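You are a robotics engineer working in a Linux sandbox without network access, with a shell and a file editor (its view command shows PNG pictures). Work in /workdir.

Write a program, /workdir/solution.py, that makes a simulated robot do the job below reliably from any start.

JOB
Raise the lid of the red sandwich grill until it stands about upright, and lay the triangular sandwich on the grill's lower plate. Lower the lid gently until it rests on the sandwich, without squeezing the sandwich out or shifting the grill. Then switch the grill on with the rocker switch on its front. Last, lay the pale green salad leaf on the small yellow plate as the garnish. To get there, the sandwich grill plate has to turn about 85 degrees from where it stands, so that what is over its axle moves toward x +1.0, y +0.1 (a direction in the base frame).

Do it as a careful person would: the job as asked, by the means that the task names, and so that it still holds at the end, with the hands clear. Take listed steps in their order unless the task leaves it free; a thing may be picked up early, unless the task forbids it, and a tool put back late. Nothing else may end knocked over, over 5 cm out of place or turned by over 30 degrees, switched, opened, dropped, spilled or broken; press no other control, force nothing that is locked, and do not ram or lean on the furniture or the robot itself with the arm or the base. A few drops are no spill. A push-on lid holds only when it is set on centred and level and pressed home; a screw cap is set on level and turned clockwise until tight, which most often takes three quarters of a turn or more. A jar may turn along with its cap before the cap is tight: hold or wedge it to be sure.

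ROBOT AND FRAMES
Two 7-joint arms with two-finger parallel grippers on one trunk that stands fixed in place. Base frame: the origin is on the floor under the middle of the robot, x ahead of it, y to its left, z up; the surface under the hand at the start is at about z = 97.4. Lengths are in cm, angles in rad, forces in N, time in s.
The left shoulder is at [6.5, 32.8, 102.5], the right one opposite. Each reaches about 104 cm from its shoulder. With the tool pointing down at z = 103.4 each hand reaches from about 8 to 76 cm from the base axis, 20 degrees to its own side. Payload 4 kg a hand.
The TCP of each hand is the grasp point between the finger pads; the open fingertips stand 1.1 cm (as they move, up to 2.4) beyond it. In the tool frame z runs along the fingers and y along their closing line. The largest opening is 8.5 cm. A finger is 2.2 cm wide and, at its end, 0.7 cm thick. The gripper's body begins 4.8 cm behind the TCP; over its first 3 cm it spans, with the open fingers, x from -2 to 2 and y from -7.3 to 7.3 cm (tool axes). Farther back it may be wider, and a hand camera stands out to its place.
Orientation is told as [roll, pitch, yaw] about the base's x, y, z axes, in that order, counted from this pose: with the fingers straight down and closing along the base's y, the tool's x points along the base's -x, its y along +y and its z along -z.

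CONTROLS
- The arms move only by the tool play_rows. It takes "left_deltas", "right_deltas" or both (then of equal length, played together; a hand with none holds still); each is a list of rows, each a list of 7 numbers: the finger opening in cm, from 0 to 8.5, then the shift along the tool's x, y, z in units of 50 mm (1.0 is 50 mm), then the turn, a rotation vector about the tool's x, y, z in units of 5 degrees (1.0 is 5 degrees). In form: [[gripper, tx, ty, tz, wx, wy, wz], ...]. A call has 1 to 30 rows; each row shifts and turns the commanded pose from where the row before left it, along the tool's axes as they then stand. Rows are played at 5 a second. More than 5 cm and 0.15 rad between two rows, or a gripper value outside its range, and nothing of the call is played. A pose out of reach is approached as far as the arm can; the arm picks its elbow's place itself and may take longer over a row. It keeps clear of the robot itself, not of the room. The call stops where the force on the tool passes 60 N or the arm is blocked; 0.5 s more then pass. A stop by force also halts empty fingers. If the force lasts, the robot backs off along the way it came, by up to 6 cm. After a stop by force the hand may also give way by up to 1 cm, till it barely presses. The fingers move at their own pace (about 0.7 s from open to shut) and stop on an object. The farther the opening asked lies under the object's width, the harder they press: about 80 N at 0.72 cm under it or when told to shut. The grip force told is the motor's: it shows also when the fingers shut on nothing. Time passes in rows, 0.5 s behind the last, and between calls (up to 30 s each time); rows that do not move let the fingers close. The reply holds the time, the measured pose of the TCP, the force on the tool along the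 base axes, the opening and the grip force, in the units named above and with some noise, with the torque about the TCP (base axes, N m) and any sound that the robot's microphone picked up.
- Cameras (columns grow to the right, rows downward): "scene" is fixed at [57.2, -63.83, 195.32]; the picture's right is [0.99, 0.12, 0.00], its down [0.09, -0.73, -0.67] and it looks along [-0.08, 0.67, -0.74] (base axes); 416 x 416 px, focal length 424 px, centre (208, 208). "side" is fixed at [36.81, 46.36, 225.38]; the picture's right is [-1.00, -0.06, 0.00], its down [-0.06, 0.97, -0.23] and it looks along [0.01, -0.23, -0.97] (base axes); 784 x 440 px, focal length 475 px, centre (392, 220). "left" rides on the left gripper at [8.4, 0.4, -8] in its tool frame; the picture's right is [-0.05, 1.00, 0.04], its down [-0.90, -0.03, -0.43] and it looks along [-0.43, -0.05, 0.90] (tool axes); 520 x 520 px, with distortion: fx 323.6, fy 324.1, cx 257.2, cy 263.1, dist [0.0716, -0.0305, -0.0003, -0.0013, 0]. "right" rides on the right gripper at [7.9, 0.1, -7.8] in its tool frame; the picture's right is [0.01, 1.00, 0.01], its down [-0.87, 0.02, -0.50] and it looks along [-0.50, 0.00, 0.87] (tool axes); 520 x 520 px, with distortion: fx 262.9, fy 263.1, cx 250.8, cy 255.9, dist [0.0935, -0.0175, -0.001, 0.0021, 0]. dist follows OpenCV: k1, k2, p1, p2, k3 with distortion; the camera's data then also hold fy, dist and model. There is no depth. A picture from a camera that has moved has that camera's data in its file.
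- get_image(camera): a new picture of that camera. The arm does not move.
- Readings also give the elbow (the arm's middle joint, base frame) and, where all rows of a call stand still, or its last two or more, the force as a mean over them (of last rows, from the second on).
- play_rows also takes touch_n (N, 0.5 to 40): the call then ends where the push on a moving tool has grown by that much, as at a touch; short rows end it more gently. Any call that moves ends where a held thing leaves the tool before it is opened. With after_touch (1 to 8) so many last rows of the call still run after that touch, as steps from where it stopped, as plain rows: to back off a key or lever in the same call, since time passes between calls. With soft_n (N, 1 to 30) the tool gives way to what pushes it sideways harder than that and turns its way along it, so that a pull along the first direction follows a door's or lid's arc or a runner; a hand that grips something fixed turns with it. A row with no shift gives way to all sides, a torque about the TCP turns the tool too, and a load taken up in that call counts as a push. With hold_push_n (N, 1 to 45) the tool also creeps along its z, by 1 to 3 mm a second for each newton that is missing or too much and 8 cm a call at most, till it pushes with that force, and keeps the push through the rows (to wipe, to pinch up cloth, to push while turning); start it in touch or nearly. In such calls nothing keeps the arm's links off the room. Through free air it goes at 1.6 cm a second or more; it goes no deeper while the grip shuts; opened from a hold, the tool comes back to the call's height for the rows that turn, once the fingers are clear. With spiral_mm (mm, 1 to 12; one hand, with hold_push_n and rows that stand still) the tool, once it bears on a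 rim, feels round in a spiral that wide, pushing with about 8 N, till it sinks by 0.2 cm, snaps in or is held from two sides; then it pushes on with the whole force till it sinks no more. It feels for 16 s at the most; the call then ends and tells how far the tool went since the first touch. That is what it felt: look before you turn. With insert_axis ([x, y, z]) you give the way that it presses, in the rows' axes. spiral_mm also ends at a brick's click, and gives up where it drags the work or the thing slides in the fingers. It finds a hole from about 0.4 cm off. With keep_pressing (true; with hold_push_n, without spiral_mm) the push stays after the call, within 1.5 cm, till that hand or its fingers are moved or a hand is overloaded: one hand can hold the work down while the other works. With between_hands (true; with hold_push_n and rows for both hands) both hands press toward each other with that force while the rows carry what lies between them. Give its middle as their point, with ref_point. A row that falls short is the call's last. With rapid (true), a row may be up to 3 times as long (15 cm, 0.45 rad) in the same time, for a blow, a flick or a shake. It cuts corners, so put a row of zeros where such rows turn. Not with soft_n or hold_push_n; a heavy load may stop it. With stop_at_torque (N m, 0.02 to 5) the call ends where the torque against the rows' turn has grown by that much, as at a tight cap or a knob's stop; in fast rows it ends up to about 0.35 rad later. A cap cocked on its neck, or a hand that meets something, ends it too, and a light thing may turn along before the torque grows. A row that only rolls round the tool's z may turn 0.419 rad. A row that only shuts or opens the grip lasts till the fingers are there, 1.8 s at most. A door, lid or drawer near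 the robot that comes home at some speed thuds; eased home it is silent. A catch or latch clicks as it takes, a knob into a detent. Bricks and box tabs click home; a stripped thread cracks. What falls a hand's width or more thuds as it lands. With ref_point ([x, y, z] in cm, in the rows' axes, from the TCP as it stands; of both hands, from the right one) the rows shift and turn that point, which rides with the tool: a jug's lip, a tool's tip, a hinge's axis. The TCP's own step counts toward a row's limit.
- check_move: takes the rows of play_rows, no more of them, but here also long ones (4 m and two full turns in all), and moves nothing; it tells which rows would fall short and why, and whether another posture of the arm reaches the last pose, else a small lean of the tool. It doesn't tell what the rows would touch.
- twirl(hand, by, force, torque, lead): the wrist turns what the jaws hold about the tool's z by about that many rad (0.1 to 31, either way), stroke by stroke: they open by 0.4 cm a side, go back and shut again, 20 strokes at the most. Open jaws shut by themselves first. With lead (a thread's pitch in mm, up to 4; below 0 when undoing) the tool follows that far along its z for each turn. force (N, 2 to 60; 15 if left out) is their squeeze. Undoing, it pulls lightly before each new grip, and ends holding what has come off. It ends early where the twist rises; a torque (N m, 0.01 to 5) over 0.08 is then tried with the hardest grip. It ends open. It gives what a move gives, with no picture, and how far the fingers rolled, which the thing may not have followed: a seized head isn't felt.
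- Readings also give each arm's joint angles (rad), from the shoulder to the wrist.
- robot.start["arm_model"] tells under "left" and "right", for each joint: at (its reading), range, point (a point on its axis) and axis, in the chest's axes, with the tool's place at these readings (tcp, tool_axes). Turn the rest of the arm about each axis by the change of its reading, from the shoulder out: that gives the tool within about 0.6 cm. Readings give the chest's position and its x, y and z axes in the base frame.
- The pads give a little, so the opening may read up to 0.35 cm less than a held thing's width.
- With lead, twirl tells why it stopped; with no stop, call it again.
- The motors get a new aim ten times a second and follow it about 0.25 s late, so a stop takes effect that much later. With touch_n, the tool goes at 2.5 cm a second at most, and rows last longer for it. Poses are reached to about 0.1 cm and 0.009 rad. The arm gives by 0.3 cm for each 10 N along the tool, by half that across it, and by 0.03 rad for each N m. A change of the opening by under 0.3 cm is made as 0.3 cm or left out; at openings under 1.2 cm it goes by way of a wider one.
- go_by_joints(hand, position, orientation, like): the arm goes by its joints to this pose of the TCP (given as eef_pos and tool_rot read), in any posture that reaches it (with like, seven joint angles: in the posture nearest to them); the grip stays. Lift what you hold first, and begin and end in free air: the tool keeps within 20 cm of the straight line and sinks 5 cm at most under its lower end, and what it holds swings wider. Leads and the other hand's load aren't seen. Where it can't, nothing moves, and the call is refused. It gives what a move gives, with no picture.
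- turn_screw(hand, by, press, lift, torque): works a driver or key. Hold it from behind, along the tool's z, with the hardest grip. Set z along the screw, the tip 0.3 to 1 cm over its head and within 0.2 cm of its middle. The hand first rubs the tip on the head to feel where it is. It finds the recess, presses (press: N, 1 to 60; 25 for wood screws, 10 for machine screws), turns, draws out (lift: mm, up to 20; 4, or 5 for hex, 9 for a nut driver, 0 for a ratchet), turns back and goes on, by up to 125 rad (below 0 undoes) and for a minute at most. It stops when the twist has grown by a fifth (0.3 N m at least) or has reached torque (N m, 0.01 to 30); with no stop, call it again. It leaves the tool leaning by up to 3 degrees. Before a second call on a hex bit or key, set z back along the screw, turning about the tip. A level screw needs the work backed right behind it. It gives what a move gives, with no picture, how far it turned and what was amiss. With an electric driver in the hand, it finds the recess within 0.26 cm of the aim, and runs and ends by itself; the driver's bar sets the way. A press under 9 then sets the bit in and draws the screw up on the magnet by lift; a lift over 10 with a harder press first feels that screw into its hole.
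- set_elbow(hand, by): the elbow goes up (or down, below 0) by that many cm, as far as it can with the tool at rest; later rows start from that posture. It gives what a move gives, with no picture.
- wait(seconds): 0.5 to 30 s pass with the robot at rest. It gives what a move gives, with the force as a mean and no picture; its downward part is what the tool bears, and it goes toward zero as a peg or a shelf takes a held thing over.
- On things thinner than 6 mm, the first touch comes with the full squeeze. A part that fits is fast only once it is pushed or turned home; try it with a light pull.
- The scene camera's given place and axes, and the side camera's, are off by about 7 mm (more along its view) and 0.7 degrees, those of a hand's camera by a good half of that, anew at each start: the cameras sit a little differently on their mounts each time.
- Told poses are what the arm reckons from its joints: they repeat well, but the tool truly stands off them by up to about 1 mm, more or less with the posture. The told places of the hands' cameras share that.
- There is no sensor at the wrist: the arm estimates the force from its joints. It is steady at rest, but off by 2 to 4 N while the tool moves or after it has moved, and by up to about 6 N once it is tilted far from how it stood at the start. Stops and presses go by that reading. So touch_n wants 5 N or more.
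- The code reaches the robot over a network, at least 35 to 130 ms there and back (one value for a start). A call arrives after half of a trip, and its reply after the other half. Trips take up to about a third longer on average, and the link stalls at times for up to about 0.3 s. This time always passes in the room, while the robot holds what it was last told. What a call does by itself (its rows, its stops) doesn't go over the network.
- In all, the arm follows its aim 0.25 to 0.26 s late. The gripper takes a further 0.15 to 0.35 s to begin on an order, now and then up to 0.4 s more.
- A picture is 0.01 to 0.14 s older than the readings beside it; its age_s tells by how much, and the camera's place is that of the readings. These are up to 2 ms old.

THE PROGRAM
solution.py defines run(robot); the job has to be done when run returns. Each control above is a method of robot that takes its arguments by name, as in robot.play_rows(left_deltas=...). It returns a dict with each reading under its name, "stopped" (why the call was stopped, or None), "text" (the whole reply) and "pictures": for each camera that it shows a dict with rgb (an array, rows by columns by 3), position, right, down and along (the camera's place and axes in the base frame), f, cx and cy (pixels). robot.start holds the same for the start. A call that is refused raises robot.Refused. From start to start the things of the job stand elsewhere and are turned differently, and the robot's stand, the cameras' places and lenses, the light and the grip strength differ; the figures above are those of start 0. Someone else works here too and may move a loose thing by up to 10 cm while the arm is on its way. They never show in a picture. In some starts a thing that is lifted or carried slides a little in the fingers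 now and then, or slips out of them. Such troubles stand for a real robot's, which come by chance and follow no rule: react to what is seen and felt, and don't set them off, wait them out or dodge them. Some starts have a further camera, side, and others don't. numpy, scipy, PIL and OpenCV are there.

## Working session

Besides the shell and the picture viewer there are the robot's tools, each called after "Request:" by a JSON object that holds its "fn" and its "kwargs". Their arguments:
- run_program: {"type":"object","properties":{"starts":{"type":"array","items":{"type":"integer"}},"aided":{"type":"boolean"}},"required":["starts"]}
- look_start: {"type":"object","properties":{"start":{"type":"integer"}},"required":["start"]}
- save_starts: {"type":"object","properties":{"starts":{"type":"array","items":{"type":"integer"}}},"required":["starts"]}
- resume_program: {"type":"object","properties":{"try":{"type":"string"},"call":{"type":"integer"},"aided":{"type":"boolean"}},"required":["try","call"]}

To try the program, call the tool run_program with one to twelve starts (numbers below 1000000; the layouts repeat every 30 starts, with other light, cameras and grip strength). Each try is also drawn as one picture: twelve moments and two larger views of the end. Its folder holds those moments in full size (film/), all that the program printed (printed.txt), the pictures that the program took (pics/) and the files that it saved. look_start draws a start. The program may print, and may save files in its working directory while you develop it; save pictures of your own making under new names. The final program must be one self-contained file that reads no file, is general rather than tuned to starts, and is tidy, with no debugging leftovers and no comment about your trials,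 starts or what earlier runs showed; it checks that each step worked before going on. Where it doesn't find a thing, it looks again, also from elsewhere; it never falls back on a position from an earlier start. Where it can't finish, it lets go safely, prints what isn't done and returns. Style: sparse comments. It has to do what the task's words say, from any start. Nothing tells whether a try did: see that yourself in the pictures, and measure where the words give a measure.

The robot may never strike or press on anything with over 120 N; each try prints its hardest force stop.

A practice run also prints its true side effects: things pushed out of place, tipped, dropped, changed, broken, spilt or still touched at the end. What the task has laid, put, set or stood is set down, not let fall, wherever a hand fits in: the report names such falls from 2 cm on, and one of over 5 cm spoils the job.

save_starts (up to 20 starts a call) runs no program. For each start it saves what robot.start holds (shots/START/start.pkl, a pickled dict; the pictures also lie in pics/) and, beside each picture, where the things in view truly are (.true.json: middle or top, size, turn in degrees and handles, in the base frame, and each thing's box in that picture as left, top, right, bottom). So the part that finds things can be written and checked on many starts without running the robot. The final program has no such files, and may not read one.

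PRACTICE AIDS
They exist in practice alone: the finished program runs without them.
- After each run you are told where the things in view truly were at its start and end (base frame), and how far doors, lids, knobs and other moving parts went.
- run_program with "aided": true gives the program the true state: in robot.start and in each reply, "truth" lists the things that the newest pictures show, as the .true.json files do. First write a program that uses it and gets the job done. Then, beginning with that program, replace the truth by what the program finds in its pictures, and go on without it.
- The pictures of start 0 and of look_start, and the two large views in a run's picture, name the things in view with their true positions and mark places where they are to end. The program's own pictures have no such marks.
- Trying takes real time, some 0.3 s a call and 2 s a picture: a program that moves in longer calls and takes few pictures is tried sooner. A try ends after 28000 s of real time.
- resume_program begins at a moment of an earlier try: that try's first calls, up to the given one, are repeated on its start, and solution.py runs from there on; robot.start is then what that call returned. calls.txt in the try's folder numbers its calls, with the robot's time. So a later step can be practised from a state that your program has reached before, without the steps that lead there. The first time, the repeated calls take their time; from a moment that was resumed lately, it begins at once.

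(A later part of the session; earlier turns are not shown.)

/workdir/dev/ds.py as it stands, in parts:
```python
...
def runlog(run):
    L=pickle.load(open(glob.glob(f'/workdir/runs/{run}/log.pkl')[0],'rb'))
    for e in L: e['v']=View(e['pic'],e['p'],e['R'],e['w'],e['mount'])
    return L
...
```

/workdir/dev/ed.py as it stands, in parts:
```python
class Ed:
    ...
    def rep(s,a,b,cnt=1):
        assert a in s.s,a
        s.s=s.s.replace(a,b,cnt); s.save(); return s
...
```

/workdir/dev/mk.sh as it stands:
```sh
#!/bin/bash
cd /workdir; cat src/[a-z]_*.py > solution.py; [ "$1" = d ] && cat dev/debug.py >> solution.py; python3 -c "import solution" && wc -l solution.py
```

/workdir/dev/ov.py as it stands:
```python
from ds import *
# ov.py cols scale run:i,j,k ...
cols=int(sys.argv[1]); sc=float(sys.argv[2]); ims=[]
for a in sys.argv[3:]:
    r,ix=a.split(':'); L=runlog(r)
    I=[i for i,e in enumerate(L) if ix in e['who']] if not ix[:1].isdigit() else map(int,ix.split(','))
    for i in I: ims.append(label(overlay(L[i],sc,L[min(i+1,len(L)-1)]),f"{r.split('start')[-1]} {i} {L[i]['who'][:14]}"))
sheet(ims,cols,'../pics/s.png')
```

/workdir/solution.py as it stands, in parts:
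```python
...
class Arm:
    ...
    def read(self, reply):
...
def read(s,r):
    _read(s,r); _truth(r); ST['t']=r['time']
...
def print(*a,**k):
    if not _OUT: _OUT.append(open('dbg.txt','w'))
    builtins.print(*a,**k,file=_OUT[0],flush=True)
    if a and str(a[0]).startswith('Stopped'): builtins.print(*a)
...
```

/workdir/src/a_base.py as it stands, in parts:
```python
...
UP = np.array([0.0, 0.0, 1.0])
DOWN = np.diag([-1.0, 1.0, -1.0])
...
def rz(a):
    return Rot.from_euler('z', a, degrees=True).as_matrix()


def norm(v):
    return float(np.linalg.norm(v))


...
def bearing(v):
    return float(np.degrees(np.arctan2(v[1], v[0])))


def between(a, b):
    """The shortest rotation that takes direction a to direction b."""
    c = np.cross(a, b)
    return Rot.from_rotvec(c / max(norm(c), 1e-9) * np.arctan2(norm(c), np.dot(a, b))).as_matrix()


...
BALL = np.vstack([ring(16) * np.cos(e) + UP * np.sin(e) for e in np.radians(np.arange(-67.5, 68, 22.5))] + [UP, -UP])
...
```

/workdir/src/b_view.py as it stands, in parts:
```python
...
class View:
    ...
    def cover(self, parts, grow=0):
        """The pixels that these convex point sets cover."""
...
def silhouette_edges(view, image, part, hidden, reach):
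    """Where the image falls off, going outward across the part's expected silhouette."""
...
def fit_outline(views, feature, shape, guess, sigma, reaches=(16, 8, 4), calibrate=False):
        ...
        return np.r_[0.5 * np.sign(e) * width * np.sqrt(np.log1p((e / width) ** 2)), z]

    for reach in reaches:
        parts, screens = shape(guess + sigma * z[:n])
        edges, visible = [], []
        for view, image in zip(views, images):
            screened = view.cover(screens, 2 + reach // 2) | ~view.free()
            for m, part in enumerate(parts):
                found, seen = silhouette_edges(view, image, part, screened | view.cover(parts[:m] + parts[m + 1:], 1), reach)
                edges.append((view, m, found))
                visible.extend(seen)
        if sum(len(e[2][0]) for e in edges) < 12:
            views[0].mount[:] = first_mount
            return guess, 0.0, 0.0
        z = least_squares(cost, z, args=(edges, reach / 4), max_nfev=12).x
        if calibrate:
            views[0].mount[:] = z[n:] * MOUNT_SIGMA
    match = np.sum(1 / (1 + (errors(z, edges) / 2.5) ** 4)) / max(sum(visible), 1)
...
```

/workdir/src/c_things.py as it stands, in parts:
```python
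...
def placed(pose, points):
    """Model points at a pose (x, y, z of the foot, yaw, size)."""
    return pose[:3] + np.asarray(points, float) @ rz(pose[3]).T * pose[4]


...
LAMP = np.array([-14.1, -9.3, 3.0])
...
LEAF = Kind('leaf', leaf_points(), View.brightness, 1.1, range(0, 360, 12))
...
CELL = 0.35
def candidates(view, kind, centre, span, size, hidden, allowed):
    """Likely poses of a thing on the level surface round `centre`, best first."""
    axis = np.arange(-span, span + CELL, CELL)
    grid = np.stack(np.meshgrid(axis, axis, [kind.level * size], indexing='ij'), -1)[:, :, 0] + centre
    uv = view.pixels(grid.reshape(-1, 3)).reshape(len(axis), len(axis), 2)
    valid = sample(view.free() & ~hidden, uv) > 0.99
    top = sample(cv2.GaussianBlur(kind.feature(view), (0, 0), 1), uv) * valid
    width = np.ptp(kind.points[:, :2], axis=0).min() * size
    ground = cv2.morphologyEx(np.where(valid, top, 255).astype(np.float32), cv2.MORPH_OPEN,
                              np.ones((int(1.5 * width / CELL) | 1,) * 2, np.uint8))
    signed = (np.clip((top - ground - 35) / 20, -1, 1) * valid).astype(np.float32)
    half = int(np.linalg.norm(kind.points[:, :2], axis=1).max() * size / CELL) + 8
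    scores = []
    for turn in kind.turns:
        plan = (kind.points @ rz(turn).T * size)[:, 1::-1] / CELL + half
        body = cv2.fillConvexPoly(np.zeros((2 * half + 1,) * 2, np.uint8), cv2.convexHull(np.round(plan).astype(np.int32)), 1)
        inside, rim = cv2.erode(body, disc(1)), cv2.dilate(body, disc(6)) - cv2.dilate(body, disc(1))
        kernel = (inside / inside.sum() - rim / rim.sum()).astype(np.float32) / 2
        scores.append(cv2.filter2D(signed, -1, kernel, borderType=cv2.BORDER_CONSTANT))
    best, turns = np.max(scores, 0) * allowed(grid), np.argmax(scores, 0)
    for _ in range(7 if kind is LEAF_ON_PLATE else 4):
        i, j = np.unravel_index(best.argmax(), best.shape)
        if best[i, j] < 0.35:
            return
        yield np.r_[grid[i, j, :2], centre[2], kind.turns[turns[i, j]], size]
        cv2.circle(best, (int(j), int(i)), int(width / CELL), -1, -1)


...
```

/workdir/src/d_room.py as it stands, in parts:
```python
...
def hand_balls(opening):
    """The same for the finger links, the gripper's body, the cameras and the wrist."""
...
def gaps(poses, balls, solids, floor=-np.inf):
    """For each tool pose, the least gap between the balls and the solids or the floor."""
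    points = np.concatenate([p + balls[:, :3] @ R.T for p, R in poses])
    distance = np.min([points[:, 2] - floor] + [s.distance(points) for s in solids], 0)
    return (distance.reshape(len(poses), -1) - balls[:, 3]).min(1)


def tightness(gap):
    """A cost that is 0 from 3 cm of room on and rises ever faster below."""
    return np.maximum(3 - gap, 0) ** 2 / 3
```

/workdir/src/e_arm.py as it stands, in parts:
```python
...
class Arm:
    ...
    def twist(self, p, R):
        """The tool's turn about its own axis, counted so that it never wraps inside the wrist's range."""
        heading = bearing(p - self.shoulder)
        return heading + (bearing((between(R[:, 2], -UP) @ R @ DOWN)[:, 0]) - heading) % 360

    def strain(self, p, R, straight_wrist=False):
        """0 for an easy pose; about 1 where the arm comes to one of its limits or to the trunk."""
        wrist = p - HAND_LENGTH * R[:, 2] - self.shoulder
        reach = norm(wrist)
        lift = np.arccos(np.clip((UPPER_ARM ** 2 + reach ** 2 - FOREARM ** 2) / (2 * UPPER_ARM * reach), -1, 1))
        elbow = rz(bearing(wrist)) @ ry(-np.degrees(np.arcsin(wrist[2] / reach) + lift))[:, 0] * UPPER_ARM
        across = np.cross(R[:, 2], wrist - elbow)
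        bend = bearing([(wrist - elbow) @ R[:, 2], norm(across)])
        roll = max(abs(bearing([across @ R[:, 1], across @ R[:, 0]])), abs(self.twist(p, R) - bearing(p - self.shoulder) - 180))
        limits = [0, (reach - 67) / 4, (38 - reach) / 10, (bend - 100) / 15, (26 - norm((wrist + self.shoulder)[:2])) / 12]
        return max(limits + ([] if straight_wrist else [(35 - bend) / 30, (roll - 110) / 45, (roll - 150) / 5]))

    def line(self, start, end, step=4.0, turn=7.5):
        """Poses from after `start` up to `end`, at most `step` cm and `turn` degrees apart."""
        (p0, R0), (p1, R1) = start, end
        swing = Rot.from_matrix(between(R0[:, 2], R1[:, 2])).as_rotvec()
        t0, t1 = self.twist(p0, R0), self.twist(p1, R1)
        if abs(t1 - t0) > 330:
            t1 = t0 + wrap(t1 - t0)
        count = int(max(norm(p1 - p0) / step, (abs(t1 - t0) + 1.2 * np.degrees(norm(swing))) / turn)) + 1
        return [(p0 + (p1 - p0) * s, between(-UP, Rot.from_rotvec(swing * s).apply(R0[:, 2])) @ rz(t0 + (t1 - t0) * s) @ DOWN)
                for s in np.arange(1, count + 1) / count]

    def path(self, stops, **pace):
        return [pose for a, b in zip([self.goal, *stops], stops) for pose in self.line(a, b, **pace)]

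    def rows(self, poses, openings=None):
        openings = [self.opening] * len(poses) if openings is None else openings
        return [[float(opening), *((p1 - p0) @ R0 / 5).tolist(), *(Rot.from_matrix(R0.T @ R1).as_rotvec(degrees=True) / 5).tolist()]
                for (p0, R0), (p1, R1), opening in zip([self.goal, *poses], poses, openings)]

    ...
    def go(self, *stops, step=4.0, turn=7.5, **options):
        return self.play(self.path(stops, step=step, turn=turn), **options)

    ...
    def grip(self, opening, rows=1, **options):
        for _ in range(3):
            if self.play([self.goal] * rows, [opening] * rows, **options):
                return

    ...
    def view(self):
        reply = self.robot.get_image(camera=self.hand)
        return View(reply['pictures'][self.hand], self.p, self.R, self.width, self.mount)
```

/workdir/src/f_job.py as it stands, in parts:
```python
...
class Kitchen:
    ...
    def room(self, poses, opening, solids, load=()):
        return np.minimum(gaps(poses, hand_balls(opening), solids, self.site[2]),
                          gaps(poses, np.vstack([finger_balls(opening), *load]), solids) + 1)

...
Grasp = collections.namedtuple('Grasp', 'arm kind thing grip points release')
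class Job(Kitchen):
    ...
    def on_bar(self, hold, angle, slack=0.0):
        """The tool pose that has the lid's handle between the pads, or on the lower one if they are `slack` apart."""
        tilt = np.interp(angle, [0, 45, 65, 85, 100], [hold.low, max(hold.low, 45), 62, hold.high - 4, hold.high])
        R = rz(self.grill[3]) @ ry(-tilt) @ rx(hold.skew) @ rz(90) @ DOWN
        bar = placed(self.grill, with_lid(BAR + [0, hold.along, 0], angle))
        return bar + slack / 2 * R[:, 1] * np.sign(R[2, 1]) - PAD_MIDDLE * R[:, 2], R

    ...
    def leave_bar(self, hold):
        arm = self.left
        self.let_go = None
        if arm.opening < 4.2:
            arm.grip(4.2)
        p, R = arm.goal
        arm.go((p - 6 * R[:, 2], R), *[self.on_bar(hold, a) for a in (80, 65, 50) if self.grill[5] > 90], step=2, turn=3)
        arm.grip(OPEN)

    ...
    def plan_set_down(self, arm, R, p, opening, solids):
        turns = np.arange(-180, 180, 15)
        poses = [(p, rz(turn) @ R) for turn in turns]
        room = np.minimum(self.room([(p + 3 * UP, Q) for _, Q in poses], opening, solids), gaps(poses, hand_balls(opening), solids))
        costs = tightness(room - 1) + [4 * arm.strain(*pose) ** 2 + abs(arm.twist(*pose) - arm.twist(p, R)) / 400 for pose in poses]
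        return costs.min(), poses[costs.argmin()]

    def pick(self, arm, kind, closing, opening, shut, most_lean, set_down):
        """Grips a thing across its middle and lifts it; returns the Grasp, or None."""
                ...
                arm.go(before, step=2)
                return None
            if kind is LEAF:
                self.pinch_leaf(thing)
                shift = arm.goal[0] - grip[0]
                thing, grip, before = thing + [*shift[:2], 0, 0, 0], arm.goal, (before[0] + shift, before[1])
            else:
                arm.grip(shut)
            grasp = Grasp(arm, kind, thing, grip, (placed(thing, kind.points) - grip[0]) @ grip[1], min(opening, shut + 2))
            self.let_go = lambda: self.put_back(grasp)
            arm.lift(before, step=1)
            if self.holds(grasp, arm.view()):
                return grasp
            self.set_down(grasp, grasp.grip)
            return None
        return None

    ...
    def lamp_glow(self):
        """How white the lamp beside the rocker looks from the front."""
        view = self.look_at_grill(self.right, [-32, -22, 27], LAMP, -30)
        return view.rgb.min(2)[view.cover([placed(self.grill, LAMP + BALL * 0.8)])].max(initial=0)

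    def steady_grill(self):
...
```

```bash
cd /workdir; cat dev/debug.py; cat dev/s.sh; cat dev/ed.py; grep -h -i "lamp" runs/04[01]_*/dbg.txt runs/037_*/dbg.txt | head -120
```

```text
# ======== debugging wrapper
import pickle, functools, time, traceback, sys
np.set_printoptions(precision=2,suppress=True,linewidth=250)
LOG=[]; ST={'truth':{}, 't':0}
def _truth(r):
    for t in r.get('truth') or []: ST['truth'][t['name']]=t
SHORTN={'sandwich grill plate':'lid','sandwich grill':'gr','sandwich':'sw','endive leaf':'lf','used plate':'pl','sandwich grill switch':'rk'}
def _tr():
    o=[]; P=ST.setdefault('printed',{})
    for n,t in ST['truth'].items():
        if 'centre' not in t: continue
        v=np.array([t['now']/3]) if 'now' in t else np.r_[t['centre'],(t.get('tilt') or 0)/20]
        if n not in P: P[n]=v
        if np.abs(v-P[n]).max()>(0.15 if n in SHORTN else 0.45):
            P[n]=v; o.append(f"@{SHORTN.get(n,n)}{t['now'] if 'now' in t else t['centre']}{'' if 'now' in t else (t.get('yaw'),t.get('tilt'))}".replace(' ',''))
    return o
_read=Arm.read
def read(s,r):
    _read(s,r); _truth(r); ST['t']=r['time']
Arm.read=read
def _who():
    return '<'.join(f.name for f in traceback.extract_stack()[::-1] if f.name not in('w','_who','play','go','<genexpr>','view','fo','swing_to','_show','run','<module>','reach','settle','nudge'))[:26]
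def _show(s,ok):
    ex=[l[:230] for l in s.text.split('\n') if not l.startswith(('left_','right_','chest','time')) and 'joints allow' not in l]
    ch=_tr()
    if any(w in _who() for w in ('swing','let_down','take_bar','hold_ag')) and 'sandwich grill plate' in ST['truth']:
        t=ST['truth']['sandwich grill plate']; d=np.array(t['handles'][0])-s.p; a=np.array(t['axis']); d=(d-a*(d@a))@s.R; ch.append('bar%.1f,%.1f'%(d[1],d[2]))
    if _who().startswith('press') and s.hand=='right' and 'sandwich grill switch' in ST['truth']:
        t=ST['truth']['sandwich grill switch']; u=ST['job'].inward; d=s.p+s.R@TIP_EDGE-t['pivot']; ch.append('a%.1f rock%.2f,%.2f,%.2f'%(t['now'],d@u,d@np.cross(UP,u),d[2]))
    print(f" {ST['t']:.0f} {s.hand[0]} {_who()}",'' if ok else 'SHORT',s.p,'e',s.p-s.goal[0],f'w{s.width}/{s.squeeze} F',s.force,'q',s.joints.round(1),*ex,*ch)
_play=Arm.play
def play(s,*a,**k):
    ok=_play(s,*a,**k); _show(s,ok); return ok
Arm.play=play
_sw=Arm.swing_to
def swing_to(s,*a,**k):
    ok=_sw(s,*a,**k); print(' JOINTS',end=''); _show(s,ok); return ok
Arm.swing_to=swing_to
def view(s):
    r=s.robot.get_image(camera=s.hand); _truth(r); J=ST['job']
    LOG.append(dict(who=_who(),pic=r['pictures'][s.hand],p=s.p,R=s.R,w=s.width,mount=s.mount.copy(),hand=s.hand,truth=dict(ST['truth']),grill=J.grill,site=J.site,things=dict(J.things)))
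    ch=_tr()
    print('  VIEW',len(LOG)-1,_who(),*ch)
    return View(r['pictures'][s.hand],s.p,s.R,s.width,s.mount)
Arm.view=view
_fo=fit_outline
def fo(views,*a,**k):
    r=_fo(views,*a,**k)
    if r[1]>0.6 or 'spot' not in _who(): print('   fit',_who()[:12],r[0],'k%.3f m%.2f v%.2f'%(r[0][4],r[1],r[2]),views[0].mount*[1,1,1,57,57,57] if len(views)>1 else '')
    return r
fit_outline=fo
def _wrap(name,show=lambda r:r):
    f=getattr(Job,name)
    def w(s,*a,**k):
        ST['job']=s; r=f(s,*a,**k); print('*',name,*[x.name for x in a if isinstance(x,Kind)],show(r)); return r
    setattr(Job,name,w)
def _ori(R): return 'tilt%.0f head%.0f tw%.0f'%(np.degrees(np.arccos(-R[2,2])),bearing(R[:,2]),bearing((between(R[:,2],-UP)@R@DOWN)[:,0])%360)
for n in ['get_ready','find_grill','raise_lid','load_sandwich','lower_lid','switch_on','garnish','choose_hold','detect','holds','lamp_glow','swing','take_bar','press','steady_grill','draw_out_leaf']:
    if hasattr(Job,n): _wrap(n)
_wrap('plan_grip',lambda r:(r[0][0],_ori(r[0][1]),round(r[2],1))); _wrap('plan_press',lambda r:(r[0][2][0],_ori(r[0][1][1]),round(r[1],1)))
_run=run
import builtins
_OUT=[]
def print(*a,**k):
    if not _OUT: _OUT.append(open('dbg.txt','w'))
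    builtins.print(*a,**k,file=_OUT[0],flush=True)
    if a and str(a[0]).startswith('Stopped'): builtins.print(*a)
def run(robot):
    try: _run(robot)
    except Exception: print(traceback.format_exc()); builtins.print(traceback.format_exc()[-600:])
    pickle.dump(LOG,open('log.pkl','wb'))
#!/bin/bash
cd /workdir; python3 dev/sm.py $1 | sed -E 's/<[0-9]+:(press|switch_on)[^>]*@sw[^>]*>//g; s/<([0-9]+):(press|switch_on)<[a-z_<]*@/<\1@/g; s/H0,0,42,90 //g; s/ w8\.[45][0-9]?\/0\.[0-9]//g' | sed -E 's/g\[[^]]*\] yaw\S+ k\S+//; s/<[0-9]+:[a-z_<]*@grocery[^>]*>//g' | cut -c1-800
class Ed:
    def __init__(s,f): s.f='/workdir/'+f; s.s=open(s.f).read()
    def rep(s,a,b,cnt=1):
        assert a in s.s,a
        s.s=s.s.replace(a,b,cnt); s.save(); return s
    def cut(s,start,end,new):
        i=s.s.index(start); j=s.s.index(end,i); s.s=s.s[:i]+new+s.s[j:]; s.save(); return s
    def save(s): open(s.f,'w').write(s.s)
  VIEW 15 look<look_at_grill<lamp_gl
* lamp_glow 42.0
  VIEW 16 look<look_at_grill<lamp_gl
* lamp_glow 220.0
  VIEW 15 look<look_at_grill<lamp_gl
* lamp_glow 35.0
  VIEW 16 look<look_at_grill<lamp_gl
* lamp_glow 236.0
  VIEW 15 look<look_at_grill<lamp_gl
* lamp_glow 48.0
  VIEW 16 look<look_at_grill<lamp_gl
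* lamp_glow 247.0
  VIEW 15 look<look_at_grill<lamp_gl
* lamp_glow 45.0
  VIEW 16 look<look_at_grill<lamp_gl
* lamp_glow 244.0
  VIEW 15 look<look_at_grill<lamp_gl
* lamp_glow 70.0
  VIEW 16 look<look_at_grill<lamp_gl
* lamp_glow 255.0
  VIEW 15 look<look_at_grill<lamp_gl
* lamp_glow 41.0
  VIEW 16 look<look_at_grill<lamp_gl
* lamp_glow 202.0
  VIEW 15 look<look_at_grill<lamp_gl
* lamp_glow 33.0
  VIEW 16 look<look_at_grill<lamp_gl
* lamp_glow 192.0
  VIEW 15 look<look_at_grill<lamp_gl
* lamp_glow 61.0
  VIEW 16 look<look_at_grill<lamp_gl
* lamp_glow 229.0
  VIEW 15 look<look_at_grill<lamp_gl
* lamp_glow 67.0
  VIEW 16 look<look_at_grill<lamp_gl
* lamp_glow 237.0
  VIEW 15 look<look_at_grill<lamp_gl
* lamp_glow 52.0
  VIEW 16 look<look_at_grill<lamp_gl
* lamp_glow 218.0
  VIEW 15 look<look_at_grill<lamp_gl
* lamp_glow 45.0
  VIEW 16 look<look_at_grill<lamp_gl
* lamp_glow 205.0
  VIEW 15 look<look_at_grill<lamp_gl
* lamp_glow 56.0
  VIEW 16 look<look_at_grill<lamp_gl
* lamp_glow 236.0
  VIEW 15 look<look_at_grill<lamp_gl
* lamp_glow 51.0
  VIEW 16 look<look_at_grill<lamp_gl
* lamp_glow 230.0
  VIEW 15 look<look_at_grill<lamp_gl
* lamp_glow 60.0
  VIEW 16 look<look_at_grill<lamp_gl
* lamp_glow 255.0
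  VIEW 15 look<look_at_grill<lamp_gl
* lamp_glow 51.0
  VIEW 16 look<look_at_grill<lamp_gl
* lamp_glow 233.0
  VIEW 15 look<look_at_grill<lamp_gl
* lamp_glow 48.0
  VIEW 16 look<look_at_grill<lamp_gl
* lamp_glow 206.0
  VIEW 15 look<look_at_grill<lamp_gl
* lamp_glow 56.0
  VIEW 16 look<look_at_grill<lamp_gl
* lamp_glow 238.0
  VIEW 16 look<look_at_grill<lamp_gl
* lamp_glow 48.0
  VIEW 17 look<look_at_grill<lamp_gl
* lamp_glow 198.0
  VIEW 15 look<look_at_grill<lamp_gl
* lamp_glow 139.0
  VIEW 19 look<look_at_grill<lamp_gl
* lamp_glow 218.0
  VIEW 15 look<look_at_grill<lamp_gl
* lamp_glow 26.0
  VIEW 16 look<look_at_grill<lamp_gl
* lamp_glow 189.0
  VIEW 15 look<look_at_grill<lamp_gl
* lamp_glow 28.0
  VIEW 16 look<look_at_grill<lamp_gl
* lamp_glow 32.0
  VIEW 20 look<look_at_grill<lamp_gl
* lamp_glow 235.0
  VIEW 16 look<look_at_grill<lamp_gl
* lamp_glow 48.0
  VIEW 17 look<look_at_grill<lamp_gl
* lamp_glow 203.0
  VIEW 15 look<look_at_grill<lamp_gl
* lamp_glow 32.0
  VIEW 16 look<look_at_grill<lamp_gl
* lamp_glow 249.0
  VIEW 15 look<look_at_grill<lamp_gl
* lamp_glow 36.0
  VIEW 16 look<look_at_grill<lamp_gl
* lamp_glow 226.0
  VIEW 15 look<look_at_grill<lamp_gl
* lamp_glow 35.0
  VIEW 16 look<look_at_grill<lamp_gl
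* lamp_glow 242.0
  VIEW 15 look<look_at_grill<lamp_gl
* lamp_glow 51.0
  VIEW 18 look<look_at_grill<lamp_gl
* lamp_glow 49.0
  VIEW 24 look<look_at_grill<lamp_gl
* lamp_glow 219.0
```

```bash
cd /workdir; awk 'length>120 {print FILENAME": "FNR": "length}' src/*.py; python3 -m pyflakes solution.py 2>&1 | head; python3 - <<'E'
import re,ast
src=''.join(open(f'src/{n}.py').read() for n in 'a_base b_view c_things d_room e_arm f_job'.split())
t=ast.parse(src)
names=set()
for n in ast.walk(t):
    if isinstance(n,(ast.FunctionDef,ast.ClassDef)): names.add(n.name)
    if isinstance(n,ast.Name) and isinstance(n.ctx,ast.Store): names.add(n.id)
    if isinstance(n,ast.Attribute) and isinstance(n.ctx,ast.Store): names.add(n.attr)
    if isinstance(n,ast.arg): names.add(n.arg)
    if isinstance(n,ast.alias): names.add(n.asname or n.name)
for n in sorted(names):
    c=len(re.findall(r'\b'+n+r'\b',src))
    if c<2: print(n,c)
E
```

```text
src/b_view.py: 164: 125
src/c_things.py: 130: 126
src/e_arm.py: 49: 128
src/e_arm.py: 50: 123
src/e_arm.py: 61: 126
src/e_arm.py: 69: 132
src/f_job.py: 254: 121
src/f_job.py: 359: 132
src/f_job.py: 360: 132
src/f_job.py: 394: 123
python3.13: No module named pyflakes
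```

```bash
cd /workdir/dev; python3 ov.py 2 1.0 041_start114:15,19
```

```text
(no output)
```

View /workdir/pics/s.png

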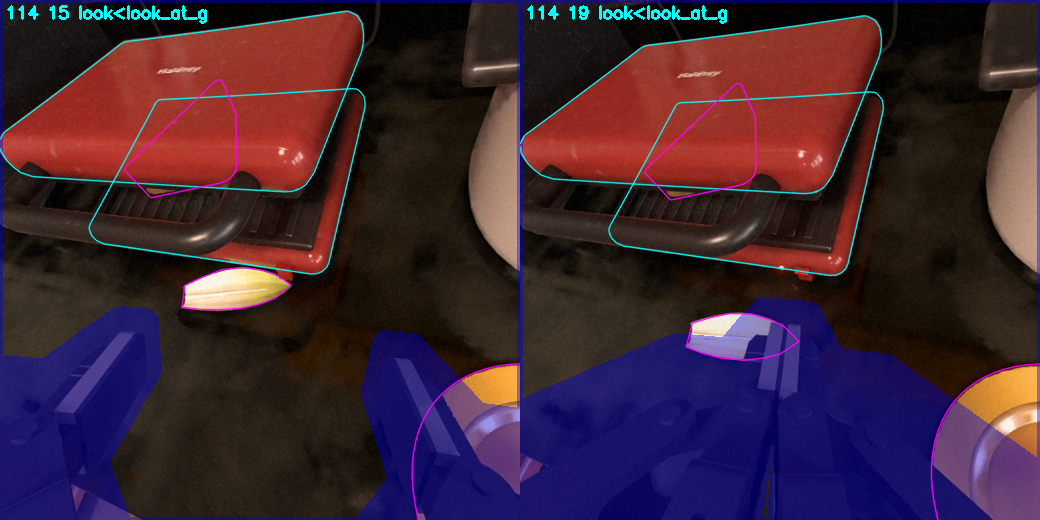

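```bash
cd /workdir; cp -r src src_bak5; python3 - <<'E'
import sys; sys.path.insert(0,'dev')
from ed import Ed
Ed('src/b_view.py').rep("""                found, seen = silhouette_edges(view, image, part, screened | view.cover(parts[:m] + parts[m + 1:], 1), reach)
""","""                hidden = screened | view.cover(parts[:m] + parts[m + 1:], 1)
                found, seen = silhouette_edges(view, image, part, hidden, reach)
""")
Ed('src/c_things.py').rep("""        plan = (kind.points @ rz(turn).T * size)[:, 1::-1] / CELL + half
        body = cv2.fillConvexPoly(np.zeros((2 * half + 1,) * 2, np.uint8), cv2.convexHull(np.round(plan).astype(np.int32)), 1)
""","""        plan = np.round((kind.points @ rz(turn).T * size)[:, 1::-1] / CELL + half).astype(np.int32)
        body = cv2.fillConvexPoly(np.zeros((2 * half + 1,) * 2, np.uint8), cv2.convexHull(plan), 1)
""")
e=Ed('src/e_arm.py')
e.rep("""        roll = max(abs(bearing([across @ R[:, 1], across @ R[:, 0]])), abs(self.twist(p, R) - bearing(p - self.shoulder) - 180))
        limits = [0, (reach - 67) / 4, (38 - reach) / 10, (bend - 100) / 15, (26 - norm((wrist + self.shoulder)[:2])) / 12]
""","""        roll = max(abs(bearing([across @ R[:, 1], across @ R[:, 0]])),
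                   abs(self.twist(p, R) - bearing(p - self.shoulder) - 180))
        to_trunk = norm((wrist + self.shoulder)[:2])
        limits = [0, (reach - 67) / 4, (38 - reach) / 10, (bend - 100) / 15, (26 - to_trunk) / 12]
""")
e.rep("""        return [(p0 + (p1 - p0) * s, between(-UP, Rot.from_rotvec(swing * s).apply(R0[:, 2])) @ rz(t0 + (t1 - t0) * s) @ DOWN)
""","""        return [(p0 + (p1 - p0) * s,
                 between(-UP, Rot.from_rotvec(swing * s).apply(R0[:, 2])) @ rz(t0 + (t1 - t0) * s) @ DOWN)
""")
e.rep("""        return [[float(opening), *((p1 - p0) @ R0 / 5).tolist(), *(Rot.from_matrix(R0.T @ R1).as_rotvec(degrees=True) / 5).tolist()]
""","""        return [np.r_[opening, (p1 - p0) @ R0 / 5, Rot.from_matrix(R0.T @ R1).as_rotvec(degrees=True) / 5].tolist()
""")
f=Ed('src/f_job.py')
f.rep("""        arm.go((p - 6 * R[:, 2], R), *[self.on_bar(hold, a) for a in (80, 65, 50) if self.grill[5] > 90], step=2, turn=3)
""","""        way = [(p - 6 * R[:, 2], R)] + [self.on_bar(hold, a) for a in (80, 65, 50) if self.grill[5] > 90]
        arm.go(*way, step=2, turn=3)
""")
f.rep("""        room = np.minimum(self.room([(p + 3 * UP, Q) for _, Q in poses], opening, solids), gaps(poses, hand_balls(opening), solids))
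        costs = tightness(room - 1) + [4 * arm.strain(*pose) ** 2 + abs(arm.twist(*pose) - arm.twist(p, R)) / 400 for pose in poses]
""","""        room = np.minimum(self.room([(p + 3 * UP, Q) for _, Q in poses], opening, solids),
                          gaps(poses, hand_balls(opening), solids))
        effort = [4 * arm.strain(*pose) ** 2 + abs(arm.twist(*pose) - arm.twist(p, R)) / 400 for pose in poses]
        costs = tightness(room - 1) + effort
""")
f.rep("""        return view.rgb.min(2)[view.cover([placed(self.grill, LAMP + BALL * 0.8)])].max(initial=0)
""","""        lamp = view.cover([placed(self.grill, LAMP + BALL * 0.8)])
        if LEAF.name in self.things:
            lamp &= ~view.cover([placed(self.things[LEAF.name], LEAF.points)], 2)
        return view.rgb.min(2)[lamp].max(initial=0)
""")
E
awk 'length>120 {print FILENAME": "FNR": "length}' src/*.py; dev/mk.sh d; python3 dev/smoke.py 2>&1 | tail -3; cat dev/ov.py | head -40
```

```text
src/f_job.py: 397: 123
1420 solution.py
Stopped: the leaf did not get onto the plate. Not done: laying the leaf on the plate.
calls 168
from ds import *
# ov.py cols scale run:i,j,k ...
cols=int(sys.argv[1]); sc=float(sys.argv[2]); ims=[]
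for a in sys.argv[3:]:
    r,ix=a.split(':'); L=runlog(r)
    I=[i for i,e in enumerate(L) if ix in e['who']] if not ix[:1].isdigit() else map(int,ix.split(','))
    for i in I: ims.append(label(overlay(L[i],sc,L[min(i+1,len(L)-1)]),f"{r.split('start')[-1]} {i} {L[i]['who'][:14]}"))
sheet(ims,cols,'../pics/s.png')
```

```bash
cd /workdir; python3 - <<'E'
import sys; sys.path.insert(0,'dev')
from ed import Ed
f=Ed('src/f_job.py')
f.rep("""            grasp = Grasp(arm, kind, thing, grip, (placed(thing, kind.points) - grip[0]) @ grip[1], min(opening, shut + 2))
""","""            in_hand = (placed(thing, kind.points) - grip[0]) @ grip[1]
            grasp = Grasp(arm, kind, thing, grip, in_hand, min(opening, shut + 2))
""")
E
dev/mk.sh d; python3 dev/smoke.py 2>&1 | tail -2; cat dev/ds.py | head -60
```

```text
1421 solution.py
Stopped: the leaf did not get onto the plate. Not done: laying the leaf on the plate.
calls 168
import sys,pickle,numpy as np,cv2,glob,time
src=''.join(open(f).read() for f in sorted(glob.glob('/workdir/src/[a-z]_*.py')))
exec(compile(src,'src','exec'))
import common
from common import sheet,label
np.set_printoptions(precision=2,suppress=True,linewidth=200)
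STARTS=[0,1,3,5,8,10,22,29]
def views(s):
    log=pickle.load(open(f'/workdir/runs/008_start{s}/log.pkl','rb'))[:13]
    ml,mr=np.zeros(6),np.zeros(6); V=[]
    for i,e in enumerate(log):
        v=View(e[1],e[3],e[4],8.5,ml if i<9 else mr); v.truth={t['name']:t for t in e[2]}; V.append(v)
    return V
def gtruth(s):
    o,R,k=common.gframe(s); return np.array([*o,bearing(R[:,0]),k])
def draw(v,parts,col=(0,255,255),im=None,sc=1):
    if im is None:
        im=v.rgb.astype(np.uint8).copy(); fr=v.free(); im[~fr]=im[~fr]*0.6+np.array([0,0,90])
        im=cv2.resize(im,None,fx=sc,fy=sc,interpolation=cv2.INTER_CUBIC)
    for part in parts:
        i,j,w=v.outline(part,5); uv=(v.pixels(part[i]+(part[j]-part[i])*w)+0.5)*sc-0.5
        cv2.polylines(im,[np.round(uv*16).astype(np.int32)],True,col,1,cv2.LINE_AA,4)
    return im
def runlog(run):
    L=pickle.load(open(glob.glob(f'/workdir/runs/{run}/log.pkl')[0],'rb'))
    for e in L: e['v']=View(e['pic'],e['p'],e['R'],e['w'],e['mount'])
    return L
def overlay(e,sc=1,nxt=None):
    v=e['v']; n=nxt or e; im=None
    if n['grill'] is not None: im=draw(v,grill_shape(n['grill'])[0],sc=sc)
    im=draw(v,[placed(n['things'][k.name],k.points) for k in (SANDWICH,LEAF,PLATE) if k.name in n['things']],(255,0,255),im,sc)
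    return im
```

```bash
cd /workdir/dev; cat > t_lamp.py <<'E'
from ds import *
import os
for d in sorted(glob.glob('/workdir/runs/037_*')+glob.glob('/workdir/runs/04[01]_*')):
    r=os.path.basename(d); o=[]
    for e in runlog(r):
        if 'lamp' in e['who']:
            v=e['v']; lamp=v.cover([placed(e['grill'],LAMP+BALL*0.8)]); a=v.rgb.min(2)[lamp].max(initial=0)
            if 'leaf' in e['things']: lamp&=~v.cover([placed(e['things']['leaf'],LEAF.points)],2)
            b=v.rgb.min(2)[lamp].max(initial=0)
            o.append((int(a),int(b)))
    if any(a!=b for a,b in o): print(r,o)
E
python3 t_lamp.py
```

```text
041_start114 [(139, 113), (218, 218)]
```

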